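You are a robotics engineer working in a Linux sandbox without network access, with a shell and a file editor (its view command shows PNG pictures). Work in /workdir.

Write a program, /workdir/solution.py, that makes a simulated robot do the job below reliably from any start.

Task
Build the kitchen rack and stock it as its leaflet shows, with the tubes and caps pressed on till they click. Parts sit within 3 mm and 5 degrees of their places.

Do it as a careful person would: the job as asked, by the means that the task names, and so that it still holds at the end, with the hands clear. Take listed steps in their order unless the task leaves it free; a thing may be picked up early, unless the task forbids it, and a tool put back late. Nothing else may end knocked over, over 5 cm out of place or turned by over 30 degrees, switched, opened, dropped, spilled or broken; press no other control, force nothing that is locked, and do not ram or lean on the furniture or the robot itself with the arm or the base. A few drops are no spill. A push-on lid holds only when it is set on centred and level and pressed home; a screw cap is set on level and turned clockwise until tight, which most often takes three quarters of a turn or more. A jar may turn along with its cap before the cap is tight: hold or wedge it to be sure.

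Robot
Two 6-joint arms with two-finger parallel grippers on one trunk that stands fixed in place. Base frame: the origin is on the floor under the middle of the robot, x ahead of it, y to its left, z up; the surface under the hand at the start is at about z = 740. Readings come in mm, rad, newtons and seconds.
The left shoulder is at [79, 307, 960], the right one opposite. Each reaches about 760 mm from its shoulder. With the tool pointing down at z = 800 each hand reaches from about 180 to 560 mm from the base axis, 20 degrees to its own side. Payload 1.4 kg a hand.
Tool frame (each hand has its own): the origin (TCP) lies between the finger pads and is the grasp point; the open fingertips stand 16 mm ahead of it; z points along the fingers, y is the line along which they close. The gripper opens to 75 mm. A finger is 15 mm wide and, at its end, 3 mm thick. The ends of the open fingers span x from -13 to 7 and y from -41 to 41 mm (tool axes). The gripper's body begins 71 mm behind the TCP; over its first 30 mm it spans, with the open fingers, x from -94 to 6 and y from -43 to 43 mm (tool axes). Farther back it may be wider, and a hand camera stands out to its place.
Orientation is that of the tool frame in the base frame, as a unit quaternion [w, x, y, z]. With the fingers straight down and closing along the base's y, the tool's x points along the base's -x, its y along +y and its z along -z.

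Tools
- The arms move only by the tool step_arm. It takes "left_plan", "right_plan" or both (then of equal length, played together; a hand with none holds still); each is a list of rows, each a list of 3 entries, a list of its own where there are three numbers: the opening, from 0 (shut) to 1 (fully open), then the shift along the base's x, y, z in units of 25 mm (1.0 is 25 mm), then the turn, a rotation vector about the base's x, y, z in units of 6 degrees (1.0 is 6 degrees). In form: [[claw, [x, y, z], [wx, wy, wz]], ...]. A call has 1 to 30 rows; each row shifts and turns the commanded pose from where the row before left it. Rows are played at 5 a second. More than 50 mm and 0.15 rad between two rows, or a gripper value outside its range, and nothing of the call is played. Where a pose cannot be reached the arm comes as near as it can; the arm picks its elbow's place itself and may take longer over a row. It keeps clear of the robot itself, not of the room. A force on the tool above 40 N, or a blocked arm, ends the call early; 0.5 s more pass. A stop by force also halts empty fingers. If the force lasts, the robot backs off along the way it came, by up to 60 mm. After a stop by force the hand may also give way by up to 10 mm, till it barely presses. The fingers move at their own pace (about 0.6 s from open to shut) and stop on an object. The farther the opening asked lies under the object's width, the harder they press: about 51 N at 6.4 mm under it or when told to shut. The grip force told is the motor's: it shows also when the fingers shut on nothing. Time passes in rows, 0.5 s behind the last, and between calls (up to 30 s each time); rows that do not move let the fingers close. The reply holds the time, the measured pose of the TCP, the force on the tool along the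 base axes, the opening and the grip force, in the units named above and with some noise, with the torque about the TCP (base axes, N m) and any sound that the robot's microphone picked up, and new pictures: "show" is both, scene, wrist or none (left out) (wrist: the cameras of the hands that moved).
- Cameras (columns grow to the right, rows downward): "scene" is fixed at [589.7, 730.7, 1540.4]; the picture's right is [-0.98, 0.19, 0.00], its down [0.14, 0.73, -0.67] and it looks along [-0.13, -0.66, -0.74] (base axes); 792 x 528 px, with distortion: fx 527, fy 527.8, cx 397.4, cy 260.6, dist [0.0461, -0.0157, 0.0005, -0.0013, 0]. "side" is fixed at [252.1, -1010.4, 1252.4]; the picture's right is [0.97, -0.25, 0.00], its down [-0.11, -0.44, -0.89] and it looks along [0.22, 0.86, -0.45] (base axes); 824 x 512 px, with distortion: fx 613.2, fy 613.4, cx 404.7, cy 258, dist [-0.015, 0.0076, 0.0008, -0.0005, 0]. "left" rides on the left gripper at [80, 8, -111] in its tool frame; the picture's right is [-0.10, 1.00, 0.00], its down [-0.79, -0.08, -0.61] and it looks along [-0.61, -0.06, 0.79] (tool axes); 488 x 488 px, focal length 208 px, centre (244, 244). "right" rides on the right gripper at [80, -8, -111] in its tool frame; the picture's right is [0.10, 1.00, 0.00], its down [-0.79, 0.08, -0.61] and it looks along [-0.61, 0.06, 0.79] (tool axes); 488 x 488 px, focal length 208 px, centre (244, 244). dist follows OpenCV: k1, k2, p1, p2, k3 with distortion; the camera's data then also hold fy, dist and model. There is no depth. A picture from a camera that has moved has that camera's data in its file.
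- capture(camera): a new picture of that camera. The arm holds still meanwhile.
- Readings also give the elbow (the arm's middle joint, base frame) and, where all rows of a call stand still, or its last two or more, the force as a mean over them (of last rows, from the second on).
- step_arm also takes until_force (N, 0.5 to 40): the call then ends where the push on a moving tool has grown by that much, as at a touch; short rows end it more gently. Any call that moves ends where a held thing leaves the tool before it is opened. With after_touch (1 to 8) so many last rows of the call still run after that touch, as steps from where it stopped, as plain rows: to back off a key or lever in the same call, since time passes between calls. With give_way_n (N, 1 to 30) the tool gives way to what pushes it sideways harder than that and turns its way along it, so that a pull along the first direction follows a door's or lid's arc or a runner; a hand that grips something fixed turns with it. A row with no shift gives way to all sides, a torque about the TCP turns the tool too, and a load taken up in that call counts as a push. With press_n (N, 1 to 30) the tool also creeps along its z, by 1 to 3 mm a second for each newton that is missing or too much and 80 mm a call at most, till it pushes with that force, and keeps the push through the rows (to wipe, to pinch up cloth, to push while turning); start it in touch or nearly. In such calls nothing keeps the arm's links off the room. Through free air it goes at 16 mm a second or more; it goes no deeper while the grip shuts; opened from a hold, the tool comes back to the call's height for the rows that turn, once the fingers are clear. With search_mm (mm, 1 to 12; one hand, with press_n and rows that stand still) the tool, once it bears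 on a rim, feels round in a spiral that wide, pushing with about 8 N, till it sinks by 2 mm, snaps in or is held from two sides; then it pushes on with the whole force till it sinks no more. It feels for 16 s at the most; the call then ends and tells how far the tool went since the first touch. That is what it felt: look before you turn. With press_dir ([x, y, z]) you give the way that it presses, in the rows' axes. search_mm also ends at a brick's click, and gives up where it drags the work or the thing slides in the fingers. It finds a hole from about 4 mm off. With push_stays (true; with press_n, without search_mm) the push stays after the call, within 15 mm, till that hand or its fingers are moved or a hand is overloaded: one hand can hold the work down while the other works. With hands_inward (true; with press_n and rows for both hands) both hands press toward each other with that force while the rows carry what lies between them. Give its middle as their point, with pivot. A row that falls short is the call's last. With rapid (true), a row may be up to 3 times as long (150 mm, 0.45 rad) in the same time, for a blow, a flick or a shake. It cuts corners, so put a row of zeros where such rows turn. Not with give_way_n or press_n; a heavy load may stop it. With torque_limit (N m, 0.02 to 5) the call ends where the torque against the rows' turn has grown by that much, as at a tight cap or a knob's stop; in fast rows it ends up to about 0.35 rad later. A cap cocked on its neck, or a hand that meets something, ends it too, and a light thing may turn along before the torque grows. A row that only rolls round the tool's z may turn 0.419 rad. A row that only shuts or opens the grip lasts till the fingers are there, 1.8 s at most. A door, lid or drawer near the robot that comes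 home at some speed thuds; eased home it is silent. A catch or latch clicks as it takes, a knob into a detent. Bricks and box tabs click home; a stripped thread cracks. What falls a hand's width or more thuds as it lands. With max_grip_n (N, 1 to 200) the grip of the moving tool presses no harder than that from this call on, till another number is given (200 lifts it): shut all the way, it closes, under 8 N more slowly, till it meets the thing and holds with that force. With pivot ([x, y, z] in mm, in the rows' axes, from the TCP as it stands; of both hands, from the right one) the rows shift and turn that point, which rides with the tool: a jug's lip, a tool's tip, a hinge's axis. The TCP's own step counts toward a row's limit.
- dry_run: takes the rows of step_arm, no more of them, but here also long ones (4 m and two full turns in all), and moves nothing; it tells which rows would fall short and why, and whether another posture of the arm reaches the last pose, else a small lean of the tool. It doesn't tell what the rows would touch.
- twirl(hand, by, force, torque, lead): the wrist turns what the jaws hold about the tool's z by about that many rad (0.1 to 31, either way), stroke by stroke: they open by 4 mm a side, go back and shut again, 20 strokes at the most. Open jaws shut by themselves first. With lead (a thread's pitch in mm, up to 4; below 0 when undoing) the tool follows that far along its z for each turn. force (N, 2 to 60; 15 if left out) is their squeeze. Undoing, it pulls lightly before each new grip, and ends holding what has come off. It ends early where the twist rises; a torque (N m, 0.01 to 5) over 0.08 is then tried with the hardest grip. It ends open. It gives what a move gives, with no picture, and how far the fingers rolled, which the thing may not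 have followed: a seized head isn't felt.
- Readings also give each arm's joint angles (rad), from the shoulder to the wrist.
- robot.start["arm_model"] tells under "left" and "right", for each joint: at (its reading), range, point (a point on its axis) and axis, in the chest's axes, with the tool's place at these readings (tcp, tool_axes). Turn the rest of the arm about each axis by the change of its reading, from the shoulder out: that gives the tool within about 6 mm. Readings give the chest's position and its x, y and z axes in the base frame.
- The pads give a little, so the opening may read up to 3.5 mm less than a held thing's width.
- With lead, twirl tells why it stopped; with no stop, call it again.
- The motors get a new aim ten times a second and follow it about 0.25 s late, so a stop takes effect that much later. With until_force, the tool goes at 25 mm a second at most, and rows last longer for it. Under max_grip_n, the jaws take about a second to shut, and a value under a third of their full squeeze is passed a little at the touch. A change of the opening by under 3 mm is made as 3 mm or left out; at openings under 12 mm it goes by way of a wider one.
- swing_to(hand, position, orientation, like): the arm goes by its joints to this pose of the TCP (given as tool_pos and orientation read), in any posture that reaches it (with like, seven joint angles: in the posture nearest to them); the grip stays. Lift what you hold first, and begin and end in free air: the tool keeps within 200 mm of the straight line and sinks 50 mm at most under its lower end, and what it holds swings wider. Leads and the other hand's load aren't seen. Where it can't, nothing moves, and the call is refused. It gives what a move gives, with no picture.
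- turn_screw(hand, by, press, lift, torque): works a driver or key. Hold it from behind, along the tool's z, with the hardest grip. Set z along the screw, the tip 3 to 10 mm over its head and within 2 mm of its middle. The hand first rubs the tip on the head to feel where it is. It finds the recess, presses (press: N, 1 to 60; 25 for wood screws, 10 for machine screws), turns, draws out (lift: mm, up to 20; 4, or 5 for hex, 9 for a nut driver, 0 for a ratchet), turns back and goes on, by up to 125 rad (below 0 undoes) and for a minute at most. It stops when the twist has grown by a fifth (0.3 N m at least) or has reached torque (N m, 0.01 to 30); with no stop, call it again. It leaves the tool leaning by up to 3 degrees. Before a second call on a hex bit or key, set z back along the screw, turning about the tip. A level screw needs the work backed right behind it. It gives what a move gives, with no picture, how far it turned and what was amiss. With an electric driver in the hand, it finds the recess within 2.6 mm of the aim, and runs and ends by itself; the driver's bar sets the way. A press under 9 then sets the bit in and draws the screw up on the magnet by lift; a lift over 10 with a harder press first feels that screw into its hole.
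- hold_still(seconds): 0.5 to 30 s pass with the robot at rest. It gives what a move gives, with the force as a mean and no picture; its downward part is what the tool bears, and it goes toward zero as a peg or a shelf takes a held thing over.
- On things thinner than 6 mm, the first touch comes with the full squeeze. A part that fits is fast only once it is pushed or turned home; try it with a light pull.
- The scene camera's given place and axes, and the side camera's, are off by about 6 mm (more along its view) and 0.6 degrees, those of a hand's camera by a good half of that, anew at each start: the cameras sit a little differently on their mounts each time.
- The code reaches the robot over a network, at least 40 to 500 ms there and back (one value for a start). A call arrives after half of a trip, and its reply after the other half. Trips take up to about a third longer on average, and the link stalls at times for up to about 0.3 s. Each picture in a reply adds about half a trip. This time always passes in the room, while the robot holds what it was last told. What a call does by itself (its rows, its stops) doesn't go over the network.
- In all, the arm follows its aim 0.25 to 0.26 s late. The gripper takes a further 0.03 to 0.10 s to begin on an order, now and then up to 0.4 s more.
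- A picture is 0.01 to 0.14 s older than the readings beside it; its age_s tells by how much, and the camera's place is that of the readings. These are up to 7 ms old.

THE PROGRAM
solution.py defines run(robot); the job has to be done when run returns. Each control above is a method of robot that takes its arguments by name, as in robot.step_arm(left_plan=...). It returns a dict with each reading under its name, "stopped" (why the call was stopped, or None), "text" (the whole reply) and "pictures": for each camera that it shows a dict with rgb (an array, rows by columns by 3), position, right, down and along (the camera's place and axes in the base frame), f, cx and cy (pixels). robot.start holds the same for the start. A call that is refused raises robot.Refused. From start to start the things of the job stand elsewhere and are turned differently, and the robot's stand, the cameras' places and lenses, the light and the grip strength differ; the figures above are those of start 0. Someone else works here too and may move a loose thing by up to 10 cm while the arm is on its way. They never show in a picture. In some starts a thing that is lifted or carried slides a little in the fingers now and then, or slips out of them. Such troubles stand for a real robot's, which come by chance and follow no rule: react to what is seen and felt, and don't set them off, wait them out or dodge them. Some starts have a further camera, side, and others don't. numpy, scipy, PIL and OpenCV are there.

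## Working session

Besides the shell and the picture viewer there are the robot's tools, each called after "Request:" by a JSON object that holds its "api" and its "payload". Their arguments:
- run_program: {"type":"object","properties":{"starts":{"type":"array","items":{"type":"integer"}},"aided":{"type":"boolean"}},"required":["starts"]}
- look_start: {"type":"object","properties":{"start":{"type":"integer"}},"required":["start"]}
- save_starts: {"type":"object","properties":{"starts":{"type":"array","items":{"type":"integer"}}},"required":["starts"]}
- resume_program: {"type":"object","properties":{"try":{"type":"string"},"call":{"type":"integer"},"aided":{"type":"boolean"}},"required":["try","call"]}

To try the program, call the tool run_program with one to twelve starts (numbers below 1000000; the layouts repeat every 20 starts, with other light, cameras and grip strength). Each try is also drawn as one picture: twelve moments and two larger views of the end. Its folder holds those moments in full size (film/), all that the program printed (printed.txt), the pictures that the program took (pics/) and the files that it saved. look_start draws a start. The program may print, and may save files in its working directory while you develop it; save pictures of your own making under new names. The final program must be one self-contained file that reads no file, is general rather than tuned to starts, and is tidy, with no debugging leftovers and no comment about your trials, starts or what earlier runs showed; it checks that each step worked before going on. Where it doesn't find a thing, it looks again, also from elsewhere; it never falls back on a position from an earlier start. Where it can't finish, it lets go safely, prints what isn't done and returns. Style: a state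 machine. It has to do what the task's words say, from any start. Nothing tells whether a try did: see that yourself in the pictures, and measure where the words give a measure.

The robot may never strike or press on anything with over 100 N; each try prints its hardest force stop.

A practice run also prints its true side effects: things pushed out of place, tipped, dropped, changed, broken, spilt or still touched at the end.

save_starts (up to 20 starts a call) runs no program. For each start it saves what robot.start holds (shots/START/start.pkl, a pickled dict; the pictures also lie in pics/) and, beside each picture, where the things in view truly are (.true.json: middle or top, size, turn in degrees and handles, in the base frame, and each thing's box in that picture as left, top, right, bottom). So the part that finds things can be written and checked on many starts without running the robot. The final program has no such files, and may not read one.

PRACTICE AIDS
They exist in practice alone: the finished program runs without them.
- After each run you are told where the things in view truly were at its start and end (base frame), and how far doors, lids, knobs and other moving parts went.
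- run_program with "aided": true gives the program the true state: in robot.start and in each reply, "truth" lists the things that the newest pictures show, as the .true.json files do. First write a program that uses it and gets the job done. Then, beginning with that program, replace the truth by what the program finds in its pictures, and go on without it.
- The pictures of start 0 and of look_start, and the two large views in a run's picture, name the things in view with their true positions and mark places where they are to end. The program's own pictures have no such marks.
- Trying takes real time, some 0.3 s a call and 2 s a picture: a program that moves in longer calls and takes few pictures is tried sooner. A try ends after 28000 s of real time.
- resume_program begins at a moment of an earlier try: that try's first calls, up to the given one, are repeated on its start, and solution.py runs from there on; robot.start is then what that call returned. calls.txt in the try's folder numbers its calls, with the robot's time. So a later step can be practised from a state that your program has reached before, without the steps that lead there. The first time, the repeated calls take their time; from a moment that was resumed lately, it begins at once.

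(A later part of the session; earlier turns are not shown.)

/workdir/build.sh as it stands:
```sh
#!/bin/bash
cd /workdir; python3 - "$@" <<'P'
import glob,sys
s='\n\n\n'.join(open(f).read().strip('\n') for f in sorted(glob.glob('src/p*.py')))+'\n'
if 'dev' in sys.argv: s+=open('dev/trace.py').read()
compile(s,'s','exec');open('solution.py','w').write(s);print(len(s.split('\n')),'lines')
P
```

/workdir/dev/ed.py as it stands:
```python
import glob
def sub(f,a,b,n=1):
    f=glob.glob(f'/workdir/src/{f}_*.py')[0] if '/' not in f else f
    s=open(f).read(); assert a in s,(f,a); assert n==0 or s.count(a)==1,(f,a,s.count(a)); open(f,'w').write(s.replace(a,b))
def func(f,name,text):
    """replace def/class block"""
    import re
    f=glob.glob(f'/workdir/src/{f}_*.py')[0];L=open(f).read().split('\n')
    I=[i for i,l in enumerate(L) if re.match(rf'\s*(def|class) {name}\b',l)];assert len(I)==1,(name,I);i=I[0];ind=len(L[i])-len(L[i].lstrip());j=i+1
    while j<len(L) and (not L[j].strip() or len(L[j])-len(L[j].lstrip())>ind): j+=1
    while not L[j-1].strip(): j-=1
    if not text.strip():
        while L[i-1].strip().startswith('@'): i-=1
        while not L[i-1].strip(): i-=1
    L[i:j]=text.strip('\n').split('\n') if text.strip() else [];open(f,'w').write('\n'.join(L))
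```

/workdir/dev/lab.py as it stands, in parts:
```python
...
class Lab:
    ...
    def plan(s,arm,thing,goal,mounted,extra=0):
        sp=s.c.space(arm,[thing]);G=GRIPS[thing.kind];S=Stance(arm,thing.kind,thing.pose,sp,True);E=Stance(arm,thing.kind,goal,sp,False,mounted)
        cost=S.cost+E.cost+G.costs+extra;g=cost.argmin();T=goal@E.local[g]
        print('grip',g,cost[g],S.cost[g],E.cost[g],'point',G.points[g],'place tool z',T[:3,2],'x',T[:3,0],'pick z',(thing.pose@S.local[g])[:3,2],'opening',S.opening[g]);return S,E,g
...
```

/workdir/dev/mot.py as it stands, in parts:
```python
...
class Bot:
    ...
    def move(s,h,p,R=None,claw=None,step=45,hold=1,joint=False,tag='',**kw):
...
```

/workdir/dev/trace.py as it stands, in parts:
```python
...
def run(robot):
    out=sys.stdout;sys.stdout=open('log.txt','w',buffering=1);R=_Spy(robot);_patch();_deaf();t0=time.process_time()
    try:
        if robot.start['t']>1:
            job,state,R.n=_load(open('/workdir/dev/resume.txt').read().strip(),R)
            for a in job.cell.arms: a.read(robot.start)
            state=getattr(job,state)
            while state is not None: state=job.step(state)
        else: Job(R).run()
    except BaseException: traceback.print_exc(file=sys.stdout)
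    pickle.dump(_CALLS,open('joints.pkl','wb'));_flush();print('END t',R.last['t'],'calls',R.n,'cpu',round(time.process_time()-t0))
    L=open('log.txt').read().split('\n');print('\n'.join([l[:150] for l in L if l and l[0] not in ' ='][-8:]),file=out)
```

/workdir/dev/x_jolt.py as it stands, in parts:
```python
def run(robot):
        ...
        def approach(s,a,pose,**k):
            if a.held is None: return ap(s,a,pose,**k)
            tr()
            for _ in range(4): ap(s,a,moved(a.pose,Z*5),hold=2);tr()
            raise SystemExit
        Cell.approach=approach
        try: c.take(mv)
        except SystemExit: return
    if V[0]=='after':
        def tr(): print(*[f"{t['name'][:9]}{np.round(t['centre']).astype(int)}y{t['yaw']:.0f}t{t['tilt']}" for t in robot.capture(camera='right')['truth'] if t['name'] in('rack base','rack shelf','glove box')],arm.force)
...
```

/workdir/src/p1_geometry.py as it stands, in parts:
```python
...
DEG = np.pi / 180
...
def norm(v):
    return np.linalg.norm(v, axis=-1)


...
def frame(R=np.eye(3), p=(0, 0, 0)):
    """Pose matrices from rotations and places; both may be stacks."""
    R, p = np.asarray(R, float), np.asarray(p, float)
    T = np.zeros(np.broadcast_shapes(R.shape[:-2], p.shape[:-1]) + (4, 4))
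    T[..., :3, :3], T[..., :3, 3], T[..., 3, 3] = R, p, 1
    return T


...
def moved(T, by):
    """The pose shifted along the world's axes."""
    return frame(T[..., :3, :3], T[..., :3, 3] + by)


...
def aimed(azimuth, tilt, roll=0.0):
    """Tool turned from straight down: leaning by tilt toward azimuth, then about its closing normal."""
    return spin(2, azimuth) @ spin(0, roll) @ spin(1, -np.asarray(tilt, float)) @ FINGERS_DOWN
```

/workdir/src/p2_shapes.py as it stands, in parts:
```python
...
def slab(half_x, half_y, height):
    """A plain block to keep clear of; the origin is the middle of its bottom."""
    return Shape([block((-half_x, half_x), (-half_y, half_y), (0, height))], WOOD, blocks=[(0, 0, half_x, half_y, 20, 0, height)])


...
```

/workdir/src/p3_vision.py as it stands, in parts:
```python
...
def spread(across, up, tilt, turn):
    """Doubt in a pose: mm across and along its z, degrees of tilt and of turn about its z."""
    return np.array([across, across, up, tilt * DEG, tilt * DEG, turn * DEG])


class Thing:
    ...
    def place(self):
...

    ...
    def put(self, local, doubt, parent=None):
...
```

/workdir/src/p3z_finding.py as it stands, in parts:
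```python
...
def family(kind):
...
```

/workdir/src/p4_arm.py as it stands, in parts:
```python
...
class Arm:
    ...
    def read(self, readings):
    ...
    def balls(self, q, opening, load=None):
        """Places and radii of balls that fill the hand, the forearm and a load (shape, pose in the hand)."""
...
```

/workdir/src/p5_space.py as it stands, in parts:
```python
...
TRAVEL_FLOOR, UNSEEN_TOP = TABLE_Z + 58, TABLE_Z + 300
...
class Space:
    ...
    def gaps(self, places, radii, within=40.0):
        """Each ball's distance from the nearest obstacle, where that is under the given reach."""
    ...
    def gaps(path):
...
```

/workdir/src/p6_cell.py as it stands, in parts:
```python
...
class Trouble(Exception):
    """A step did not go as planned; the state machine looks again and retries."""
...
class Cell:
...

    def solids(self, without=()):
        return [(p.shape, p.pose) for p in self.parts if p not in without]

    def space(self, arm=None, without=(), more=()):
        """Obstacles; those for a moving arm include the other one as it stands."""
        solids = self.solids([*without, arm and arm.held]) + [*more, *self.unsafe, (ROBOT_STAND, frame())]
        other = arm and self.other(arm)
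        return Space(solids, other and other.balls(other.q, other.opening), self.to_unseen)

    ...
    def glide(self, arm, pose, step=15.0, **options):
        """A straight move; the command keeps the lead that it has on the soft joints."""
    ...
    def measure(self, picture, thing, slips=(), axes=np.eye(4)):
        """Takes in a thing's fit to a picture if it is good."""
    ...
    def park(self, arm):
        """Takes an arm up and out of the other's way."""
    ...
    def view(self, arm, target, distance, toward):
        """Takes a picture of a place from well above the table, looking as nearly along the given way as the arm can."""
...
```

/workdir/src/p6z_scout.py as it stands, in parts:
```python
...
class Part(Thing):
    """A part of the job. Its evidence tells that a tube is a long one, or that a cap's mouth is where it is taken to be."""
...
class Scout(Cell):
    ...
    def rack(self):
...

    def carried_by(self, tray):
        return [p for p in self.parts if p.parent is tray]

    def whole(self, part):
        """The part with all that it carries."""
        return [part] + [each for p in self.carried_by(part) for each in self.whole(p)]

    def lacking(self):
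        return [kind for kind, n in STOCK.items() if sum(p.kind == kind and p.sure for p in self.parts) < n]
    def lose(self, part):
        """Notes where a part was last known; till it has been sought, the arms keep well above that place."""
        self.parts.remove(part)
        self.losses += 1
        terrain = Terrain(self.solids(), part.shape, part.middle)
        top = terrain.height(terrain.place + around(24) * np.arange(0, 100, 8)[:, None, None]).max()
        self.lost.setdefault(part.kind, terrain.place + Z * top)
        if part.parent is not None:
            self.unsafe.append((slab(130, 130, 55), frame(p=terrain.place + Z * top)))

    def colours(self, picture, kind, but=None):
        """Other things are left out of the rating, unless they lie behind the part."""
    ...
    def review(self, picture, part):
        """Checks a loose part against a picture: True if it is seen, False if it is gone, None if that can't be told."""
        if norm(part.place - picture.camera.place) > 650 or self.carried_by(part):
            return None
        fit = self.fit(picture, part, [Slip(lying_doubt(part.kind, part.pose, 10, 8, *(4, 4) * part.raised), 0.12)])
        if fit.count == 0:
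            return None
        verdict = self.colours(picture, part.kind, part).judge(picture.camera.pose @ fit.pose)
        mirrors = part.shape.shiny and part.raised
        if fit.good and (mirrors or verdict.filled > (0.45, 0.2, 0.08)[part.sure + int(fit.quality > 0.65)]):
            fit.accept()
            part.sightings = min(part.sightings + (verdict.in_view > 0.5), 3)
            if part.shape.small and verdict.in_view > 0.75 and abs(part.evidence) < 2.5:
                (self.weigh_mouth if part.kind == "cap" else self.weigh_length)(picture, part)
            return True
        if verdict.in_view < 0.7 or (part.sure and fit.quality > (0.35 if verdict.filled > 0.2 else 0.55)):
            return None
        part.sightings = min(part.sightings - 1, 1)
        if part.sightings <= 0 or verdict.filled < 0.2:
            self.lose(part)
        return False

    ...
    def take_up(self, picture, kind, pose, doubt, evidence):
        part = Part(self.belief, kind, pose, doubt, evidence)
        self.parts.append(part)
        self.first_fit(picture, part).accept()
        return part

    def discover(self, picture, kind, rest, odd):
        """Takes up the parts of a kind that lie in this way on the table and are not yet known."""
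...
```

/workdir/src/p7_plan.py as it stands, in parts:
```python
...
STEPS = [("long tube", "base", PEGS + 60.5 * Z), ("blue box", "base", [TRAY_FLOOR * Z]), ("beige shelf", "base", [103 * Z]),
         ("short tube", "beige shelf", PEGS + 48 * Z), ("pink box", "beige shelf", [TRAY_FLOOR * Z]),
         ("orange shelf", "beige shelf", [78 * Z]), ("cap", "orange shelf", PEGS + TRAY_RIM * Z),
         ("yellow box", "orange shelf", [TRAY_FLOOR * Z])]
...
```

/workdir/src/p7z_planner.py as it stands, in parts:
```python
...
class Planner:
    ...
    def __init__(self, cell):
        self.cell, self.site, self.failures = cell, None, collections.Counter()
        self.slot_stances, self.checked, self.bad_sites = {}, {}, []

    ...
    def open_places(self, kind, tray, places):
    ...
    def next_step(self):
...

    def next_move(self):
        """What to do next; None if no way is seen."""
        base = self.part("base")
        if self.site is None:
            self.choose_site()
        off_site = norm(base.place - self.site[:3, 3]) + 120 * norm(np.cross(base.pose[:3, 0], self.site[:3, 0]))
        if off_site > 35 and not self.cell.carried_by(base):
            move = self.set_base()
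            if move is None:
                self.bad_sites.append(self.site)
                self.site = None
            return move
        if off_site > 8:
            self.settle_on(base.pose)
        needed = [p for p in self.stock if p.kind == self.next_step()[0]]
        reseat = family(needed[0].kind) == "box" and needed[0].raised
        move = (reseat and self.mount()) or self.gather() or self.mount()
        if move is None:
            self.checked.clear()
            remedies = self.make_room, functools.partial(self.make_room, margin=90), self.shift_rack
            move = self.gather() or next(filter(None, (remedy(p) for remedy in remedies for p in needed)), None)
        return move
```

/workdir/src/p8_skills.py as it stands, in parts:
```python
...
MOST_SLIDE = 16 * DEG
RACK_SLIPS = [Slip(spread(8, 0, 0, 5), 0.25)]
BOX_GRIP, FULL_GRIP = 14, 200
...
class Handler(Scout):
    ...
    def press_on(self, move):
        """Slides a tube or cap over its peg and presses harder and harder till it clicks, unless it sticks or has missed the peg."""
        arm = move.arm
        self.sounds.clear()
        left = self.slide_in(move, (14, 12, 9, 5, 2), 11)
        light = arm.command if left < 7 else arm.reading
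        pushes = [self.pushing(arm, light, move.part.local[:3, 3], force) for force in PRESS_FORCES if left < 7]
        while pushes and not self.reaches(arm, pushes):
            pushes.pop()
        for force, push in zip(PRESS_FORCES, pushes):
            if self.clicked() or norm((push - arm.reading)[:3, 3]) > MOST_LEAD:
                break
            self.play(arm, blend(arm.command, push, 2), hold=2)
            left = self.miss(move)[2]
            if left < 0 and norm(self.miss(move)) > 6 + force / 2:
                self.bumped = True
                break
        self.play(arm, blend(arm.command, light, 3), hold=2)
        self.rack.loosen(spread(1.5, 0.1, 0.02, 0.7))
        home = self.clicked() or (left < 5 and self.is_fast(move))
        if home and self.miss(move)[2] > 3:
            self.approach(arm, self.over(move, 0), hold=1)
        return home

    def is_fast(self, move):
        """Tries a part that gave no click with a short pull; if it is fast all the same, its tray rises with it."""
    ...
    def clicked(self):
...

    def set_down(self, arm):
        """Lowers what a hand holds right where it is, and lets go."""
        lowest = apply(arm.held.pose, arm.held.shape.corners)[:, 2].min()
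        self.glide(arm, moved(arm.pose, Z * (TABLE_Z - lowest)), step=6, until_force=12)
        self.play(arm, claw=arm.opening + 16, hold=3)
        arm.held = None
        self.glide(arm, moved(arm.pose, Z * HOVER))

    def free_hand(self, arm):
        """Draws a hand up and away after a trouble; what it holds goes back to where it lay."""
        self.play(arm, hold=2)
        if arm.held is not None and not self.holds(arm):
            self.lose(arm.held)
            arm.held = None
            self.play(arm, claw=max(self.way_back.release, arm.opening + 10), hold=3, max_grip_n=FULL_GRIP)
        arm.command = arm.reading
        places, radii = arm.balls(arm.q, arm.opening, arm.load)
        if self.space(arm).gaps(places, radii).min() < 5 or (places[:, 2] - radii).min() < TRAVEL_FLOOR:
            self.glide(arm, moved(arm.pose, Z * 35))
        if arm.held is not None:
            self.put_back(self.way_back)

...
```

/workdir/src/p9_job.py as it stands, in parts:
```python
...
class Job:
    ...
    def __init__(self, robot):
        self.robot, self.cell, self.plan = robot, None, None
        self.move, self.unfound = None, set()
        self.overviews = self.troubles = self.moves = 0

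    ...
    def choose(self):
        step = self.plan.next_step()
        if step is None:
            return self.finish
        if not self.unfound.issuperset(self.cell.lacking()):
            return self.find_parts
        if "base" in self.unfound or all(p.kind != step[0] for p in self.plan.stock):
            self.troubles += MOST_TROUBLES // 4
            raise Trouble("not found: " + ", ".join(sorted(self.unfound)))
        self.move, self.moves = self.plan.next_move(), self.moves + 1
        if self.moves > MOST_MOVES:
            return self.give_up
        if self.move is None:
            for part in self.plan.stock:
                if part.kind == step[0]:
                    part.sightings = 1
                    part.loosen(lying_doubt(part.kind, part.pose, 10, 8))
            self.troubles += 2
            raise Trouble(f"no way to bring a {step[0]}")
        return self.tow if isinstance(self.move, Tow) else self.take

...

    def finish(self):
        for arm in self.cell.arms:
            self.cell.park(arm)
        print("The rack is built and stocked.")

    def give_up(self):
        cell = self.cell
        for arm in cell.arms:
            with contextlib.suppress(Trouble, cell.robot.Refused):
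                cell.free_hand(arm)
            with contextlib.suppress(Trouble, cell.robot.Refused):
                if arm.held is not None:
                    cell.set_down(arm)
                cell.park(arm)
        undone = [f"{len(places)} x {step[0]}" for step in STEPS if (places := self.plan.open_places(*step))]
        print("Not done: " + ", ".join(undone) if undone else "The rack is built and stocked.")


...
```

```bash
cd /workdir/dev; python3 - <<'E'
from ed import *
func('p6z','carried_by','');func('p6z','whole','')
sub('p6','''    def solids(self, without=()):''','''    def carried_by(self, tray):
        return [p for p in self.parts if p.parent is tray]

    def whole(self, part):
        """The part with all that it carries."""
        return [part] + [each for p in self.carried_by(part) for each in self.whole(p)]

    def solids(self, without=()):''')
sub('p6','''        solids = self.solids([*without, arm and arm.held]) + [*more''','''        load = self.whole(arm.held) if arm and arm.held else []
        solids = self.solids([*without, *load]) + [*more''')
sub('p6z','> 650 or self.carried_by(part):','> 650 or (part.kind == "base" and self.carried_by(part)):')
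sub('p6z','''            self.unsafe.append((slab(130, 130, 55), frame(p=terrain.place + Z * top)))
''','''            self.unsafe.append((slab(130, 130, 55), frame(p=terrain.place + Z * top)))
            part.local, part.parent = part.pose, None
''')
sub('p6z','''        part = Part(self.belief, kind, pose, doubt, evidence)
        self.parts.append(part)
''','''        part = Part(self.belief, kind, pose, doubt, evidence)
        for pressed_on in self.parts:
            if isinstance(pressed_on.parent, Part) and pressed_on.parent.kind == kind:
                pressed_on.parent = part
        self.parts.append(part)
''')
sub('p8','''        home = self.clicked() or (left < 5 and self.is_fast(move))
''','''        home = self.clicked() or (left < 5 and self.is_fast(move))
        if pushes and not home:
            raise Trouble(f"the {move.part.kind} does not click")
''')
sub('p8','''        """Slides a tube or cap over its peg and presses harder and harder till it clicks, unless it sticks or has missed the peg."""''',
'''        """Slides a tube or cap over its peg and presses harder and harder till it clicks; False if it has missed the peg.

        One that is on its peg and does not click sits askew in the fingers, and has to be taken anew."""''')
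sub('p8','''        places, radii = arm.balls(arm.q, arm.opening, arm.load)
        if self.space(arm).gaps(places, radii).min() < 5 or (places[:, 2] - radii).min() < TRAVEL_FLOOR:
            self.glide(arm, moved(arm.pose, Z * 35))
''','''        for _ in range(4):
            places, radii = arm.balls(arm.q, arm.opening, arm.load)
            if self.space(arm).gaps(places, radii).min() > 5 and (places[:, 2] - radii).min() > TRAVEL_FLOOR:
                break
            self.glide(arm, moved(arm.pose, Z * 35))
''')
sub('p8','''    def set_down(self, arm):''','''    def shifted_boxes(self):
        """Measures the boxes under the shelves anew, from the side; returns those that have left their places."""
        misses = {p: [] for p in self.parts if p.kind in ("blue box", "pink box")}
        for azimuth, arm in itertools.product((50, 130, 90), sorted(self.arms, key=self.idle)):
            if all(len(found) > 2 or min(found, default=1) < 0.75 for found in misses.values()):
                break
            with contextlib.suppress(Trouble):
                picture = self.view(arm, self.rack.place + Z * 90, 270, aimed(-arm.side * azimuth * DEG, 60 * DEG)[:3, 2])
                for part in self.whole(self.rack):
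                    if family(part.kind) != "box":
                        self.measure(picture, part, RACK_SLIPS * (part is self.rack))
                for box, found in misses.items():
                    box.put(box.local, spread(6, 0.2, 0.05, 6), box.parent)
                    if self.measure(picture, box):
                        found.append(max(norm(box.local[:2, 3]) / MOST_SHIFT, abs(np.arcsin(box.local[1, 0])) / MOST_TURN))
        return {box for box, found in misses.items() if len(found) > 1 and np.median(found) > 1}

    def set_down(self, arm):''')
sub('p8','RACK_SLIPS = ','MOST_SHIFT, MOST_TURN = 3.0, 5 * DEG\nRACK_SLIPS = ')
sub('p7z','self.slot_stances, self.checked, self.bad_sites = {}, {}, []','self.slot_stances, self.checked, self.bad_sites, self.shifted = {}, {}, [], set()')
sub('p7z','''    def next_move(self):''','''    def uncover(self):
        """While a box is off its place, counts the rack's topmost tray or box as loose, so that it is set aside or seated anew."""
        if self.shifted and not any(p.raised for p in self.stock):
            top = max((p for p in self.cell.whole(self.cell.rack) if not p.shape.small), key=lambda p: p.place[2])
            top.put(top.pose, spread(4, 3, 0.5, 2))
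            self.shifted.discard(top)

    def next_move(self):''')
sub('p7z','reseat = family(needed[0].kind) == "box" and needed[0].raised','reseat = family(needed[0].kind) == "box" and needed[0].raised and not self.shifted')
sub('p9','''        step = self.plan.next_step()
        if step is None:
            return self.finish
''','''        self.plan.uncover()
        step = self.plan.next_step()
        if step is None:
            return self.check
''')
sub('p9','self.overviews = self.troubles = self.moves = 0','self.overviews = self.troubles = self.moves = self.checks = 0')
sub('p9','''    def finish(self):
        for arm in self.cell.arms:
            self.cell.park(arm)
        print("The rack is built and stocked.")
''','''    def check(self):
        self.plan.shifted, self.checks = self.cell.shifted_boxes(), self.checks + 1
        return self.choose if self.plan.shifted and self.checks < 3 else self.finish

    def finish(self):
        for arm in self.cell.arms:
            self.cell.park(arm)
        self.report()
''')
sub('p9','''        undone = [f"{len(places)} x {step[0]}" for step in STEPS if (places := self.plan.open_places(*step))]
''','''        self.report()

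    def report(self):
        undone = [f"{len(places)} x {step[0]}" for step in STEPS if (places := self.plan.open_places(*step))]
        undone += [f"the {box.kind} is off its place" for box in self.plan.shifted]
''')
sub('/workdir/dev/trace.py',"            for a in job.cell.arms: a.read(robot.start)\n","            for a in job.cell.arms: a.read(robot.start)\n            job.__dict__.setdefault('checks',0);job.plan.__dict__.setdefault('shifted',set())\n")
E
cd ..; ./build.sh dev; ls runs/039_start114/ck07*; tail -3 runs/039_start114/calls.txt
```

```text
2743 lines
runs/039_start114/ck0701_bring.pkl
runs/039_start114/ck0710_fit.pkl
runs/039_start114/ck0713_release.pkl
runs/039_start114/ck0716_choose.pkl
runs/039_start114/ck0716_finish.pkl
715 1350.6 s step_arm
716 1351.7 s step_arm
717 1358.1 s step_arm
```

```bash
cd /workdir; ls; df -h . | tail -1; wc -l src/*.py solution.py; cat build.sh; ls runs | tail -20
```

```text
build.sh
dev
pics
runs
shots
solution.py
src
start0
/dev/vda        252G   55G   27G  68% /
   163 src/p1_geometry.py
   248 src/p2_shapes.py
   335 src/p3_vision.py
   189 src/p3z_finding.py
    99 src/p4_arm.py
   109 src/p5_space.py
   196 src/p6_cell.py
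   337 src/p6z_scout.py
   178 src/p7_plan.py
   342 src/p7z_planner.py
   286 src/p8_skills.py
   134 src/p9_job.py
  2742 solution.py
  5358 total
#!/bin/bash
cd /workdir; python3 - "$@" <<'P'
import glob,sys
s='\n\n\n'.join(open(f).read().strip('\n') for f in sorted(glob.glob('src/p*.py')))+'\n'
if 'dev' in sys.argv: s+=open('dev/trace.py').read()
compile(s,'s','exec');open('solution.py','w').write(s);print(len(s.split('\n')),'lines')
P
037_start81
038_start206
038_start212
039_start100
039_start101
039_start102
039_start103
039_start104
039_start105
039_start107
039_start108
039_start109
039_start110
039_start111
039_start114
040_start114
041_start114
042_start114
043_start114
044_start114
```

```bash
cd /workdir; cat src/p9_job.py
```

```text
# ---------------------------------------------------------------- the state machine

MOST_TROUBLES, MOST_MOVES = 30, 70


class Job:
    """Each state is a method that does its work, checks it and returns the next state."""

    def __init__(self, robot):
        self.robot, self.cell, self.plan = robot, None, None
        self.move, self.unfound = None, set()
        self.overviews = self.troubles = self.moves = self.checks = 0

    def run(self):
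        state = self.look_around
        while state is not None:
            state = self.step(state)

    def step(self, state):
        try:
            return state()
        except (Trouble, self.robot.Refused) as trouble:
            print(f"{state.__name__}: {trouble}")
            self.troubles += 1
            return self.recover if self.troubles < MOST_TROUBLES else self.give_up

    def look_around(self):
        self.cell = Handler(self.robot)
        self.plan, self.overviews = Planner(self.cell), self.overviews + 1
        agreed = self.cell.overview(self.cell.arms[1 - self.overviews % 2])
        return self.find_parts if agreed or self.overviews > 2 else self.look_around

    def find_parts(self):
        self.cell.survey()
        self.cell.map_table()
        self.unfound = set(self.cell.lacking())
        return self.choose

    def choose(self):
        self.plan.uncover()
        step = self.plan.next_step()
        if step is None:
            return self.check
        if not self.unfound.issuperset(self.cell.lacking()):
            return self.find_parts
        if "base" in self.unfound or all(p.kind != step[0] for p in self.plan.stock):
            self.troubles += MOST_TROUBLES // 4
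            raise Trouble("not found: " + ", ".join(sorted(self.unfound)))
        self.move, self.moves = self.plan.next_move(), self.moves + 1
        if self.moves > MOST_MOVES:
            return self.give_up
        if self.move is None:
            for part in self.plan.stock:
                if part.kind == step[0]:
                    part.sightings = 1
                    part.loosen(lying_doubt(part.kind, part.pose, 10, 8))
            self.troubles += 2
            raise Trouble(f"no way to bring a {step[0]}")
        return self.tow if isinstance(self.move, Tow) else self.take

    def tow(self):
        self.cell.drag(self.move)
        self.plan.note_failure(self.move)
        self.move = None
        return self.choose

    def take(self):
        self.cell.take(self.move)
        return self.bring

    def bring(self):
        self.cell.bring(self.move)
        return self.fit

    def fit(self):
        cell, move = self.cell, self.move
        pressed = move.tray is not None and clicks(move.part.kind)
        aims = (0,) if move.tray is None else AIMS if pressed else (0, 0, 0)
        for attempt, beyond in enumerate(aims):
            move = move._replace(beyond=beyond)
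            if attempt:
                cell.line_up(move)
            if cell.press_on(move) if pressed else cell.lower(move, 1.4 + 0.5 * attempt):
                return self.release
        raise Trouble(f"the {move.part.kind} does not go home")

    def release(self):
        move = self.move
        self.cell.release(move)
        if move.tray is not None and not self.cell.in_place(move):
            move.part.put(move.part.pose, spread(4, 3, 0.5, 2))
            raise Trouble(f"the {move.part.kind} is off its place")
        self.move = None
        return self.choose

    def recover(self):
        cell = self.cell
        if self.move is not None:
            self.plan.note_failure(self.move)
            self.move = None
        for arm in cell.arms:
            cell.free_hand(arm)
        if cell.bumped:
            cell.find_rack()
        return self.find_parts

    def check(self):
        self.plan.shifted, self.checks = self.cell.shifted_boxes(), self.checks + 1
        return self.choose if self.plan.shifted and self.checks < 3 else self.finish

    def finish(self):
        for arm in self.cell.arms:
            self.cell.park(arm)
        self.report()

    def give_up(self):
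        cell = self.cell
        for arm in cell.arms:
            with contextlib.suppress(Trouble, cell.robot.Refused):
                cell.free_hand(arm)
            with contextlib.suppress(Trouble, cell.robot.Refused):
                if arm.held is not None:
                    cell.set_down(arm)
                cell.park(arm)
        self.report()

    def report(self):
        undone = [f"{len(places)} x {step[0]}" for step in STEPS if (places := self.plan.open_places(*step))]
        undone += [f"the {box.kind} is off its place" for box in self.plan.shifted]
        print("Not done: " + ", ".join(undone) if undone else "The rack is built and stocked.")


def run(robot):
    Job(robot).run()
```

```bash
cd /workdir; cat src/p7z_planner.py
```

```text
# ---------------------------------------------------------------- deciding what to move where

Move = collections.namedtuple("Move", "cost part arm grip hold opening goal turn release tray place rest beyond", defaults=[None, 0])
Tow = collections.namedtuple("Tow", "cost part arm handle hook way swept")
FINGERTIP_POINT = np.array([1, 0, FINGERTIP])
HARD = 13


def shoulder(arm):
    return np.array([60, 300 * arm.side, TABLE_Z])


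def remoteness(arms, places):
    return np.min([norm((places - shoulder(arm))[..., :2]) for arm in arms], 0)


def cheapest(moves):
    return min((move for move in moves if np.isfinite(move.cost)), key=lambda move: move.cost, default=None)


def site_cost(sites):
    """How hard it is for the arms to reach the corners of a rack that stands at these poses."""
    pegs, sideways = apply(sites, PEGS)[..., 0], np.abs(sites[:, 1, 3])
    return (np.maximum(275 - pegs.min(1), 0) / 20 + np.maximum(pegs.max(1) - 460, 0) / 25
            + np.maximum(sideways + 0.8 * pegs.max(1) - 465, 0) / 20 + sideways / 150)


def ways_to_set(part):
    """Poses in which to let go of a part on the table, each with the pose that it settles in; the usual one first.

    A cap is turned over in steps of a quarter, each a little short, since the hand can't lean any farther."""
    toppled = part.kind == "cap" and part.pose[2, 2] < 0.7
    return [(on_table(part.kind, spin(1, tilt * DEG) @ frame(rest[:3, :3])), rest)
            for rest in ways_to_lie(part.kind)[:None if part.raised or toppled else 1] for tilt in ((0, 15, -15) if toppled else (0,))]


def handles(part, rack):
    """Points on a part's top edge by which it can be slid along, each with the way that it then goes; in the part's axes.

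    Among the ways of a small part are those along the rack's walls, against which it may have rolled."""
    shape, up = part.shape, part.pose[2, :3]
    if family(part.kind) == "box":
        a, b, top = shape.high
        return [(np.array(edge), s * way) for s in (1, -1)
                for edge, way in [((-s * a, 0, top), X)] + [((along, -s * b, top), Y) for along in np.linspace(-78, 78, 7)]]
    if not shape.small:
        a, b = np.array(TRAY_HALF) - TRAY_WALL
        return [(np.array(edge), s * way) for s in (1, -1)
                for edge, way in [((s * a, 0, TRAY_RIM), X)] + [((along, s * b, TRAY_RIM), Y) for along in (-50, 0, 50)]]
    ways = (inverse(part.pose) @ rack.pose @ spin(2, np.arange(12) * np.pi / 6))[:, :3, 0]
    if part.kind == "cap":
        return [(shape.middle + (up - way) * CAP_RADIUS, way) for way in ways]
    faces = [Z, -Z, np.cross(up, Z), np.cross(Z, up)] * (not part.upright)
    return [(up * TUBE_RADIUS - face * (shape.corners @ face).max(), ways[(ways @ face).argmax()]) for face in faces]


def dragged(shape, pose, point, step, count):
    """The poses of a part that is slid along by one of its points."""
    poses, c2 = [], (0.92 * shape.radius) ** 2
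    for _ in range(count):
        p = (pose[:3, :3] @ point) * (1, 1, 0) * (not shape.small)
        v = (c2 * step + p * (p @ step)) / (c2 + p @ p)
        pose = frame(p=pose[:3, 3] + v) @ spin(2, np.cross(p, v)[2] / c2) @ frame(pose[:3, :3])
        poses.append(pose)
    return np.array(poses)


def best_hook(arm, whole, edge, way, space):
    """How to set the shut fingers behind an edge of a part, or over it, to slide it and its load: the effort and the tool's pose."""
    at, fine = apply(whole[0].pose, edge[None])[0], 1 + whole[0].shape.small
    azimuth, tilt, roll, depth = (a.ravel() for a in np.meshgrid(
        np.linspace(-90, 90, 8 * fine - 3) * DEG, np.array([5, 25, 40, 50, 55, 60, 65, 70]) * DEG, np.arange(0, 360, 90 / fine) * DEG, (6, 2)))
    turns = aimed(heading(at - shoulder(arm)) + azimuth, tilt) @ spin(2, roll)
    hooked = turns[:, :3, 2] @ -unit(way) > 0.55
    tips = np.where(hooked[:, None], turns[:, :3, 2] * 9 / np.sin(tilt)[:, None] - Z, -8 * unit(way) - depth[:, None] * Z)
    hooks = frame(p=at + tips) @ turns @ shift(*-FINGERTIP_POINT)
    q, slack = arm.joints(moved(hooks, np.vstack([np.linspace(0 * way, way, 4), 15 * Z, 30 * Z])[:, None]))
    effort = (np.maximum(tilt / DEG - 50, 0) / 4 + np.abs(azimuth) + (6 - depth) / 2 + 2 * hooked * np.cos(roll) ** 2
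              + np.interp(slack.min(0), (2, 8, 20), (6, 3, 0)))
    room = np.where(slack.min(0) > 2, 20.0, 0)
    for stage, joints in enumerate(q):
        if not (able := room > 7.5).any():
            break
        places, radii = arm.balls(joints[able], 0)
        tip = radii < 6
        gaps = np.minimum(space.gaps(places, radii, within=25), places[..., 2] - radii - TABLE_Z) + 6 * tip
        if stage == 0:
            gaps *= Space([(whole[0].shape, whole[0].pose)]).gaps(places, radii, within=5) + 9 * tip * hooked[able, None] > 0.5
        if stage in (0, 4, 5):
            gaps = np.minimum(gaps, Space([(p.shape, p.pose) for p in whole[1:]]).gaps(places, radii, within=25))
        room[able] = np.minimum(room[able], gaps.min(1))
    effort += np.where(room > 7.5, (20 - room) / 5, np.inf)
    return effort.min(), hooks[effort.argmin()]


class Planner:
    """Works out the next move from where the parts are."""

    def __init__(self, cell):
        self.cell, self.site, self.failures = cell, None, collections.Counter()
        self.slot_stances, self.checked, self.bad_sites, self.shifted = {}, {}, [], set()

    def part(self, kind):
        return next(p for p in self.cell.parts if p.kind == kind)

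    @property
    def stock(self):
        """The parts that are yet to go on the rack."""
        return [p for p in self.cell.loose if p.kind != "base" and p.sure]

    def open_places(self, kind, tray, places):
        taken = [p.local[:3, 3] for p in self.cell.parts if p.kind == kind and p.parent is not None]
        return [place for place in places if all(norm(place - t) > 30 for t in taken)]

    def next_step(self):
        return next((step for step in STEPS if self.open_places(*step)), None)

    def pickings(self, part, space=None, pose=None, least_slack=LEAST_SLACK):
        space, pose = space or self.cell.space(without=[part]), part.pose if pose is None else pose
        return [Stance(arm, part.kind, pose, space, picking=True, least_slack=least_slack) for arm in self.cell.arms]

    def gripping_cost(self, part, space=None, pose=None, least_slack=LEAST_SLACK):
        return min((picking.cost + GRIPS[part.kind].costs / 2).min() + self.failures[part, picking.arm] * (pose is None)
                   for picking in self.pickings(part, space, pose, least_slack))

    def join(self, part, picking, placing, tray=None, place=None):
        """The best move that takes a part and sets it down in one grip; what has failed before costs more."""
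        grips = GRIPS[part.kind]
        cost = picking.cost + placing.cost + grips.costs + [3 * self.failures[part, picking.arm, g] for g in range(len(grips.costs))]
        g = cost.argmin()
        return Move(cost[g] + self.failures[part, picking.arm] + self.cell.idle(picking.arm), part, picking.arm, g,
                    picking.local[g], picking.opening[g], placing.pose, placing.local[g] @ inverse(grips.poses[g]), placing.opening[g], tray, place)

    def choose_site(self):
        """A place that both arms reach well, with few parts on it and room behind it."""
        base = self.part("base")
        x, y, turn = np.meshgrid(np.arange(340, 481, 10), np.arange(-140, 141, 10), (-10, 0, 10, 80, 90, 100))
        sites = (shift(x, y) @ spin(2, turn * DEG) @ ways_to_lie("base")[0]).reshape(-1, 4, 4)
        cost = site_cost(sites)
        for site in self.bad_sites:
            cost += np.interp(norm(sites[:, :3, 3] - site[:3, 3]), (30, 90), (6, 0))
        for part in self.stock:
            gap = (base.shape.distance(apply(inverse(sites) @ part.pose, part.shape.balls[:, :3])) - part.shape.balls[:, 3]).min(1)
            cost += np.interp(gap, (18, 22, 70), (2, 0.9, 0)) * (1 + 3 * (family(part.kind) == "shelf"))
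        self.settle_on(sites[cost.argmin()])

    def settle_on(self, site):
        """Notes how the arms can reach each place in a rack that stands there."""
        self.site, self.checked = site, {}
        for kind, poses in rack_at(site).items():
            others = [[s for s in rack_before(site, kind) if norm(s[1][:3, 3] - pose[:3, 3]) > 1] for pose in poses]
            self.slot_stances[kind] = [[Stance(arm, kind, pose, Space(solids + [(ROBOT_STAND, frame())]), on_rack=True)
                                        for arm in self.cell.arms] for pose, solids in zip(poses, others)]

    def fetching_cost(self, part, pose):
        """How hard it will be to bring a part from this pose to its worst place, with the rack as high as it is by then."""
        order = [step[0] for step in STEPS]
        gone = [p for p in self.cell.parts if p is part or p not in self.stock or order.index(p.kind) <= order.index(part.kind)]
        pickings = self.pickings(part, self.cell.space(without=gone, more=[rack_outline(self.site, part.kind)]), pose, 16)
        return max(min((a.cost + b.cost + GRIPS[part.kind].costs).min() for a, b in zip(pickings, placings))
                   for placings in self.slot_stances[part.kind])

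    def awkward(self):
        """The parts that have to be brought closer or into the open before the rack grows."""
        for part in self.stock:
            if part not in self.checked or norm(self.checked[part][0] - part.place) > 8:
                self.checked[part] = part.place, self.fetching_cost(part, part.pose)
        return [p for p in self.stock if self.checked[p][1] > HARD or p.raised]

    def in_the_way(self, shape, poses, margin):
        """The loose parts that a solid at these poses would come close to."""
        return [p for p in self.stock if clearance(Space([(p.shape, p.pose)]), shape, poses, margin).min() < margin]

    def put_aside(self, part, keep_free=()):
        """A move to a free spot from which the part can later be fetched; None if there is none."""
        pickings = [p for p in self.pickings(part) if np.isfinite(p.cost).any()]
        return next(filter(None, (self.find_spot(part, pickings, *way, keep_free) for way in ways_to_set(part))), None)

    def find_spot(self, part, pickings, held, rest, keep_free):
        cell, shape = self.cell, part.shape
        space = cell.space(without=[part], more=[(SHAPES["base"], self.site), *keep_free])
        usual = np.allclose(rest, ways_to_lie(part.kind)[0])
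        halfway = not usual and (part.raised or part.pose[2, 2] < -0.7)
        turns = (0, 35, -35, 90) if part.kind != "cap" else (0,) if usual else (0, 180, 90, -90)
        spots, options = TABLE_GRID[8:60:3, ::3].reshape(-1, 3), []
        elsewhere = norm((spots - part.place)[:, :2]) > 25
        spots = spots[elsewhere & (on_grid(cell.to_edge, spots) > shape.radius + 35)]
        for picking, turn in itertools.product(pickings, np.array(turns) * DEG):
            away = spots - shoulder(picking.arm)
            near = (norm(away) > 250) & (norm(away) < 560) & (np.abs(heading(away)) < 65 * DEG)
            places = frame(p=spots[near] * (1, 1, 0)) @ spin(2, heading(away[near]) + turn)
            room = clearance(space, shape, places @ rest, 80)
            from_rack = clearance(Space([(SHAPES["base"], self.site)]), shape, places @ rest, 130)
            cost = ((80 - room) / 10 + (130 - from_rack) / 20 + np.maximum(norm(away[near]) - 430, 0) / 40 + 3 * usual * abs(np.sin(turn))
                    + norm(spots[near] - part.place) / 200 + picking.cost.min() + cell.idle(picking.arm))
            options += [(c, picking, place) for c, r, place in zip(cost, room, places) if r > 18]
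        tried, moves = [], []
        for cost, picking, place in sorted(options, key=lambda option: option[0]):
            if len(tried) < 40 and len(moves) < 4 and all(norm((place - t)[:3] * (40, 40, 40, 1)).sum() > 45 for t in tried):
                tried.append(place)
                move = self.join(part, picking, Stance(picking.arm, part.kind, place @ held, cell.space(without=[part])))
                if np.isfinite(move.cost) and (later := 0 if halfway else self.fetching_cost(part, place @ rest)) < HARD - 3:
                    moves.append(move._replace(cost=move.cost + cost + later, rest=place @ rest))
        return cheapest(moves)

    def set_base(self):
        """The move that brings the base to its site, or makes room for that; None if there is none."""
        base, blockers = self.part("base"), self.in_the_way(SHAPES["base"], self.site[None], 18)
        if blockers:
            return self.clear_away(blockers)
        space = self.cell.space(without=[base])
        return cheapest(self.join(base, picking, Stance(picking.arm, "base", self.site, space))._replace(rest=self.site)
                        for picking in self.pickings(base)) or self.work_loose(base)

    def mount(self):
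        """The best move for the leaflet's next step, far places first."""
        kind, tray, places = self.next_step()
        tray, moves = self.part(tray), []
        parts = [p for p in self.stock if p.kind == kind]
        pickings = [self.pickings(p) for p in parts]
        for place in self.open_places(kind, tray, places):
            goal = tray.pose @ shift(*place)
            for i, arm in enumerate(self.cell.arms):
                placing = Stance(arm, kind, goal, self.cell.space(without=parts[:len(parts) == 1]), on_rack=True)
                moves += [self.join(p, picking[i], placing, tray, place) for p, picking in zip(parts, pickings)]
        return cheapest(move._replace(cost=move.cost - move.goal[0, 3] / 100 + 2 * self.failures[kind, tuple(move.place)],
                                      beyond=AIMS[0] * clicks(kind)) for move in moves)

    def sweeps(self, part, part_way):
        """Ways to slide a part well into reach, or part of that way, as (cost, handle's number, edge, step, poses)."""
        cell, shape, found = self.cell, part.shape, []
        fixed = Space(cell.solids([part] + self.stock * (not part.raised)))
        least, counts = min(clearance(fixed, shape, part.pose) - 2, 12), np.array([3, 5, 8, 11, 15, 20, 26])
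        tools = inverse(part.pose) @ GRIPS[part.kind].tools(part.pose, frame()).reshape(-1, 4, 4)
        for handle, (edge, way) in enumerate(handles(part, cell.rack)):
            way = unit(part.pose[:3, :3] @ way * (1, 1, 0))
            if all(np.isinf(best_hook(arm, [part], edge, 10 * way, fixed)[0]) for arm in cell.arms):
                continue
            for aside in (0,) if shape.small else (-30, -15, 0, 15, 30):
                step = 10 * spin(2, aside * DEG)[:3, :3] @ way
                poses = dragged(shape, part.pose, edge, step, counts[-1])
                ends, free = poses[counts - 1], np.logical_and.accumulate(clearance(fixed, shape, poses) > least)[counts - 1]
                nearer = remoteness(cell.arms, part.place) - remoteness(cell.arms, ends[:, :3, 3])
                useful = nearer > 20 if part_way else np.max([arm.joints(ends[:, None] @ tools)[1] for arm in cell.arms], (0, 2)) > 35
                askew = abs(np.cross(part.pose[:3, :3] @ edge, way)[2]) / 40 * (not shape.small) + (aside / 20) ** 2
                for i in np.flatnonzero(free & useful & (on_grid(cell.to_edge, ends[:, :3, 3]) > 30))[:4]:
                    cost = counts[i] / 3 + askew - part_way * nearer[i] / 10 + self.failures[part, handle]
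                    found.append((cost, handle, edge, step, poses[:counts[i]]))
        return found

    def tow(self, part, sweeps, helps=lambda gone, end: True):
        """The best move that slides a part along one of the sweeps that help, or makes room for that; None if there is none."""
        cell, whole, tows = self.cell, self.cell.whole(part), []
        for cost, handle, edge, step, swept in sorted(sweeps, key=lambda sweep: sweep[0])[:80]:
            blockers = [p for p in self.in_the_way(part.shape, swept, 14) if p is not part and not part.raised
                        and np.diff(clearance(Space([(p.shape, p.pose)]), part.shape, np.r_[[part.pose], swept])).min() < -2]
            if len(tows) < 6 and helps(whole + blockers, swept[-1]):
                for arm in cell.arms:
                    effort, hook = best_hook(arm, whole, edge, step * len(swept), Space(cell.solids(whole + blockers) + [(ROBOT_STAND, frame())]))
                    if np.isfinite(effort):
                        tows.append((Tow(cost + effort + 4 * len(blockers), part, arm, handle, inverse(part.pose) @ hook, step * len(swept), swept), blockers))
        moves = (self.clear_away(blockers, [(part.shape, pose) for pose in tow.swept[::-3]]) if blockers else tow
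                 for tow, blockers in sorted(tows, key=lambda each: each[0].cost))
        return next(filter(None, moves), None)

    def shift_rack(self, part):
        """A move that pushes the whole rack away from a part that lies too close to it; None if that would not help."""
        def frees(gone, end):
            rack = [(p.shape, end @ inverse(base.pose) @ p.pose) for p in cell.whole(base)]
            return self.gripping_cost(part, cell.space(without=[part, *gone], more=rack)) < HARD - 3

        cell, base, sweeps = self.cell, self.cell.rack, []
        for (handle, way), count in itertools.product(enumerate((X, Y, -X, -Y)), range(4, 22, 3)):
            edge, step = TRAY_RIM * Z - way * (*TRAY_HALF, 0), 10 * unit(base.pose[:3, :3] @ way * (1, 1, 0))
            swept = dragged(base.shape, base.pose, edge, step, count)
            if (cost := site_cost(swept[-1:])[0]) < 8:
                sweeps.append((cost + count / 6 + self.failures[base, handle], handle, edge, step, swept))
        return self.tow(base, sweeps, frees)

    def note_failure(self, move):
        if isinstance(move, Tow):
            self.failures.update({(move.part, move.handle): 2, move.part: 1})
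        else:
            self.failures.update([(move.part, move.arm, move.grip), (move.part, move.arm)])
            if move.tray is not None:
                self.failures[move.part.kind, tuple(move.place)] += 1

    def clear_away(self, parts, keep_free=()):
        """The best move that puts one of these parts aside; None if there is none."""
        return next(filter(None, (self.put_aside(part, keep_free) for part in sorted(parts, key=lambda p: p.shape.radius))), None)

    def make_room(self, part, margin=35):
        return self.clear_away([p for p in self.in_the_way(part.shape, part.pose[None], margin) if p is not part], [(part.shape, part.pose)])

    def work_loose(self, part):
        """A move after which a part that is hard to grip is less so; None if there is no need or no way.

        A grip near full stretch is put up with only after some tows."""
        slack = max(LEAST_SLACK, 12 - 2 * self.failures[part])
        if self.gripping_cost(part, least_slack=slack) < HARD:
            return None
        crowded = self.gripping_cost(part, Space([]), least_slack=slack) < HARD and not part.raised
        move = (crowded and self.make_room(part)) or self.tow(
            part, self.sweeps(part, False), lambda gone, end: self.gripping_cost(part, self.cell.space(without=gone), end, 25) < 6)
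        return move or (self.tow(part, self.sweeps(part, True)) if np.isinf(self.gripping_cost(part, Space([]))) else None)

    def gather(self):
        """A move that brings an awkward part closer or into the open; None if there is no need or no way."""
        for part in sorted(self.awkward(), key=lambda p: (not p.raised, p.shape.radius)):
            if move := self.work_loose(part) or self.put_aside(part):
                return move
        return None

    def uncover(self):
        """While a box is off its place, counts the rack's topmost tray or box as loose, so that it is set aside or seated anew."""
        if self.shifted and not any(p.raised for p in self.stock):
            top = max((p for p in self.cell.whole(self.cell.rack) if not p.shape.small), key=lambda p: p.place[2])
            top.put(top.pose, spread(4, 3, 0.5, 2))
            self.shifted.discard(top)

    def next_move(self):
        """What to do next; None if no way is seen."""
        base = self.part("base")
        if self.site is None:
            self.choose_site()
        off_site = norm(base.place - self.site[:3, 3]) + 120 * norm(np.cross(base.pose[:3, 0], self.site[:3, 0]))
        if off_site > 35 and not self.cell.carried_by(base):
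            move = self.set_base()
            if move is None:
                self.bad_sites.append(self.site)
                self.site = None
            return move
        if off_site > 8:
            self.settle_on(base.pose)
        needed = [p for p in self.stock if p.kind == self.next_step()[0]]
        reseat = family(needed[0].kind) == "box" and needed[0].raised and not self.shifted
        move = (reseat and self.mount()) or self.gather() or self.mount()
        if move is None:
            self.checked.clear()
            remedies = self.make_room, functools.partial(self.make_room, margin=90), self.shift_rack
            move = self.gather() or next(filter(None, (remedy(p) for remedy in remedies for p in needed)), None)
        return move
```

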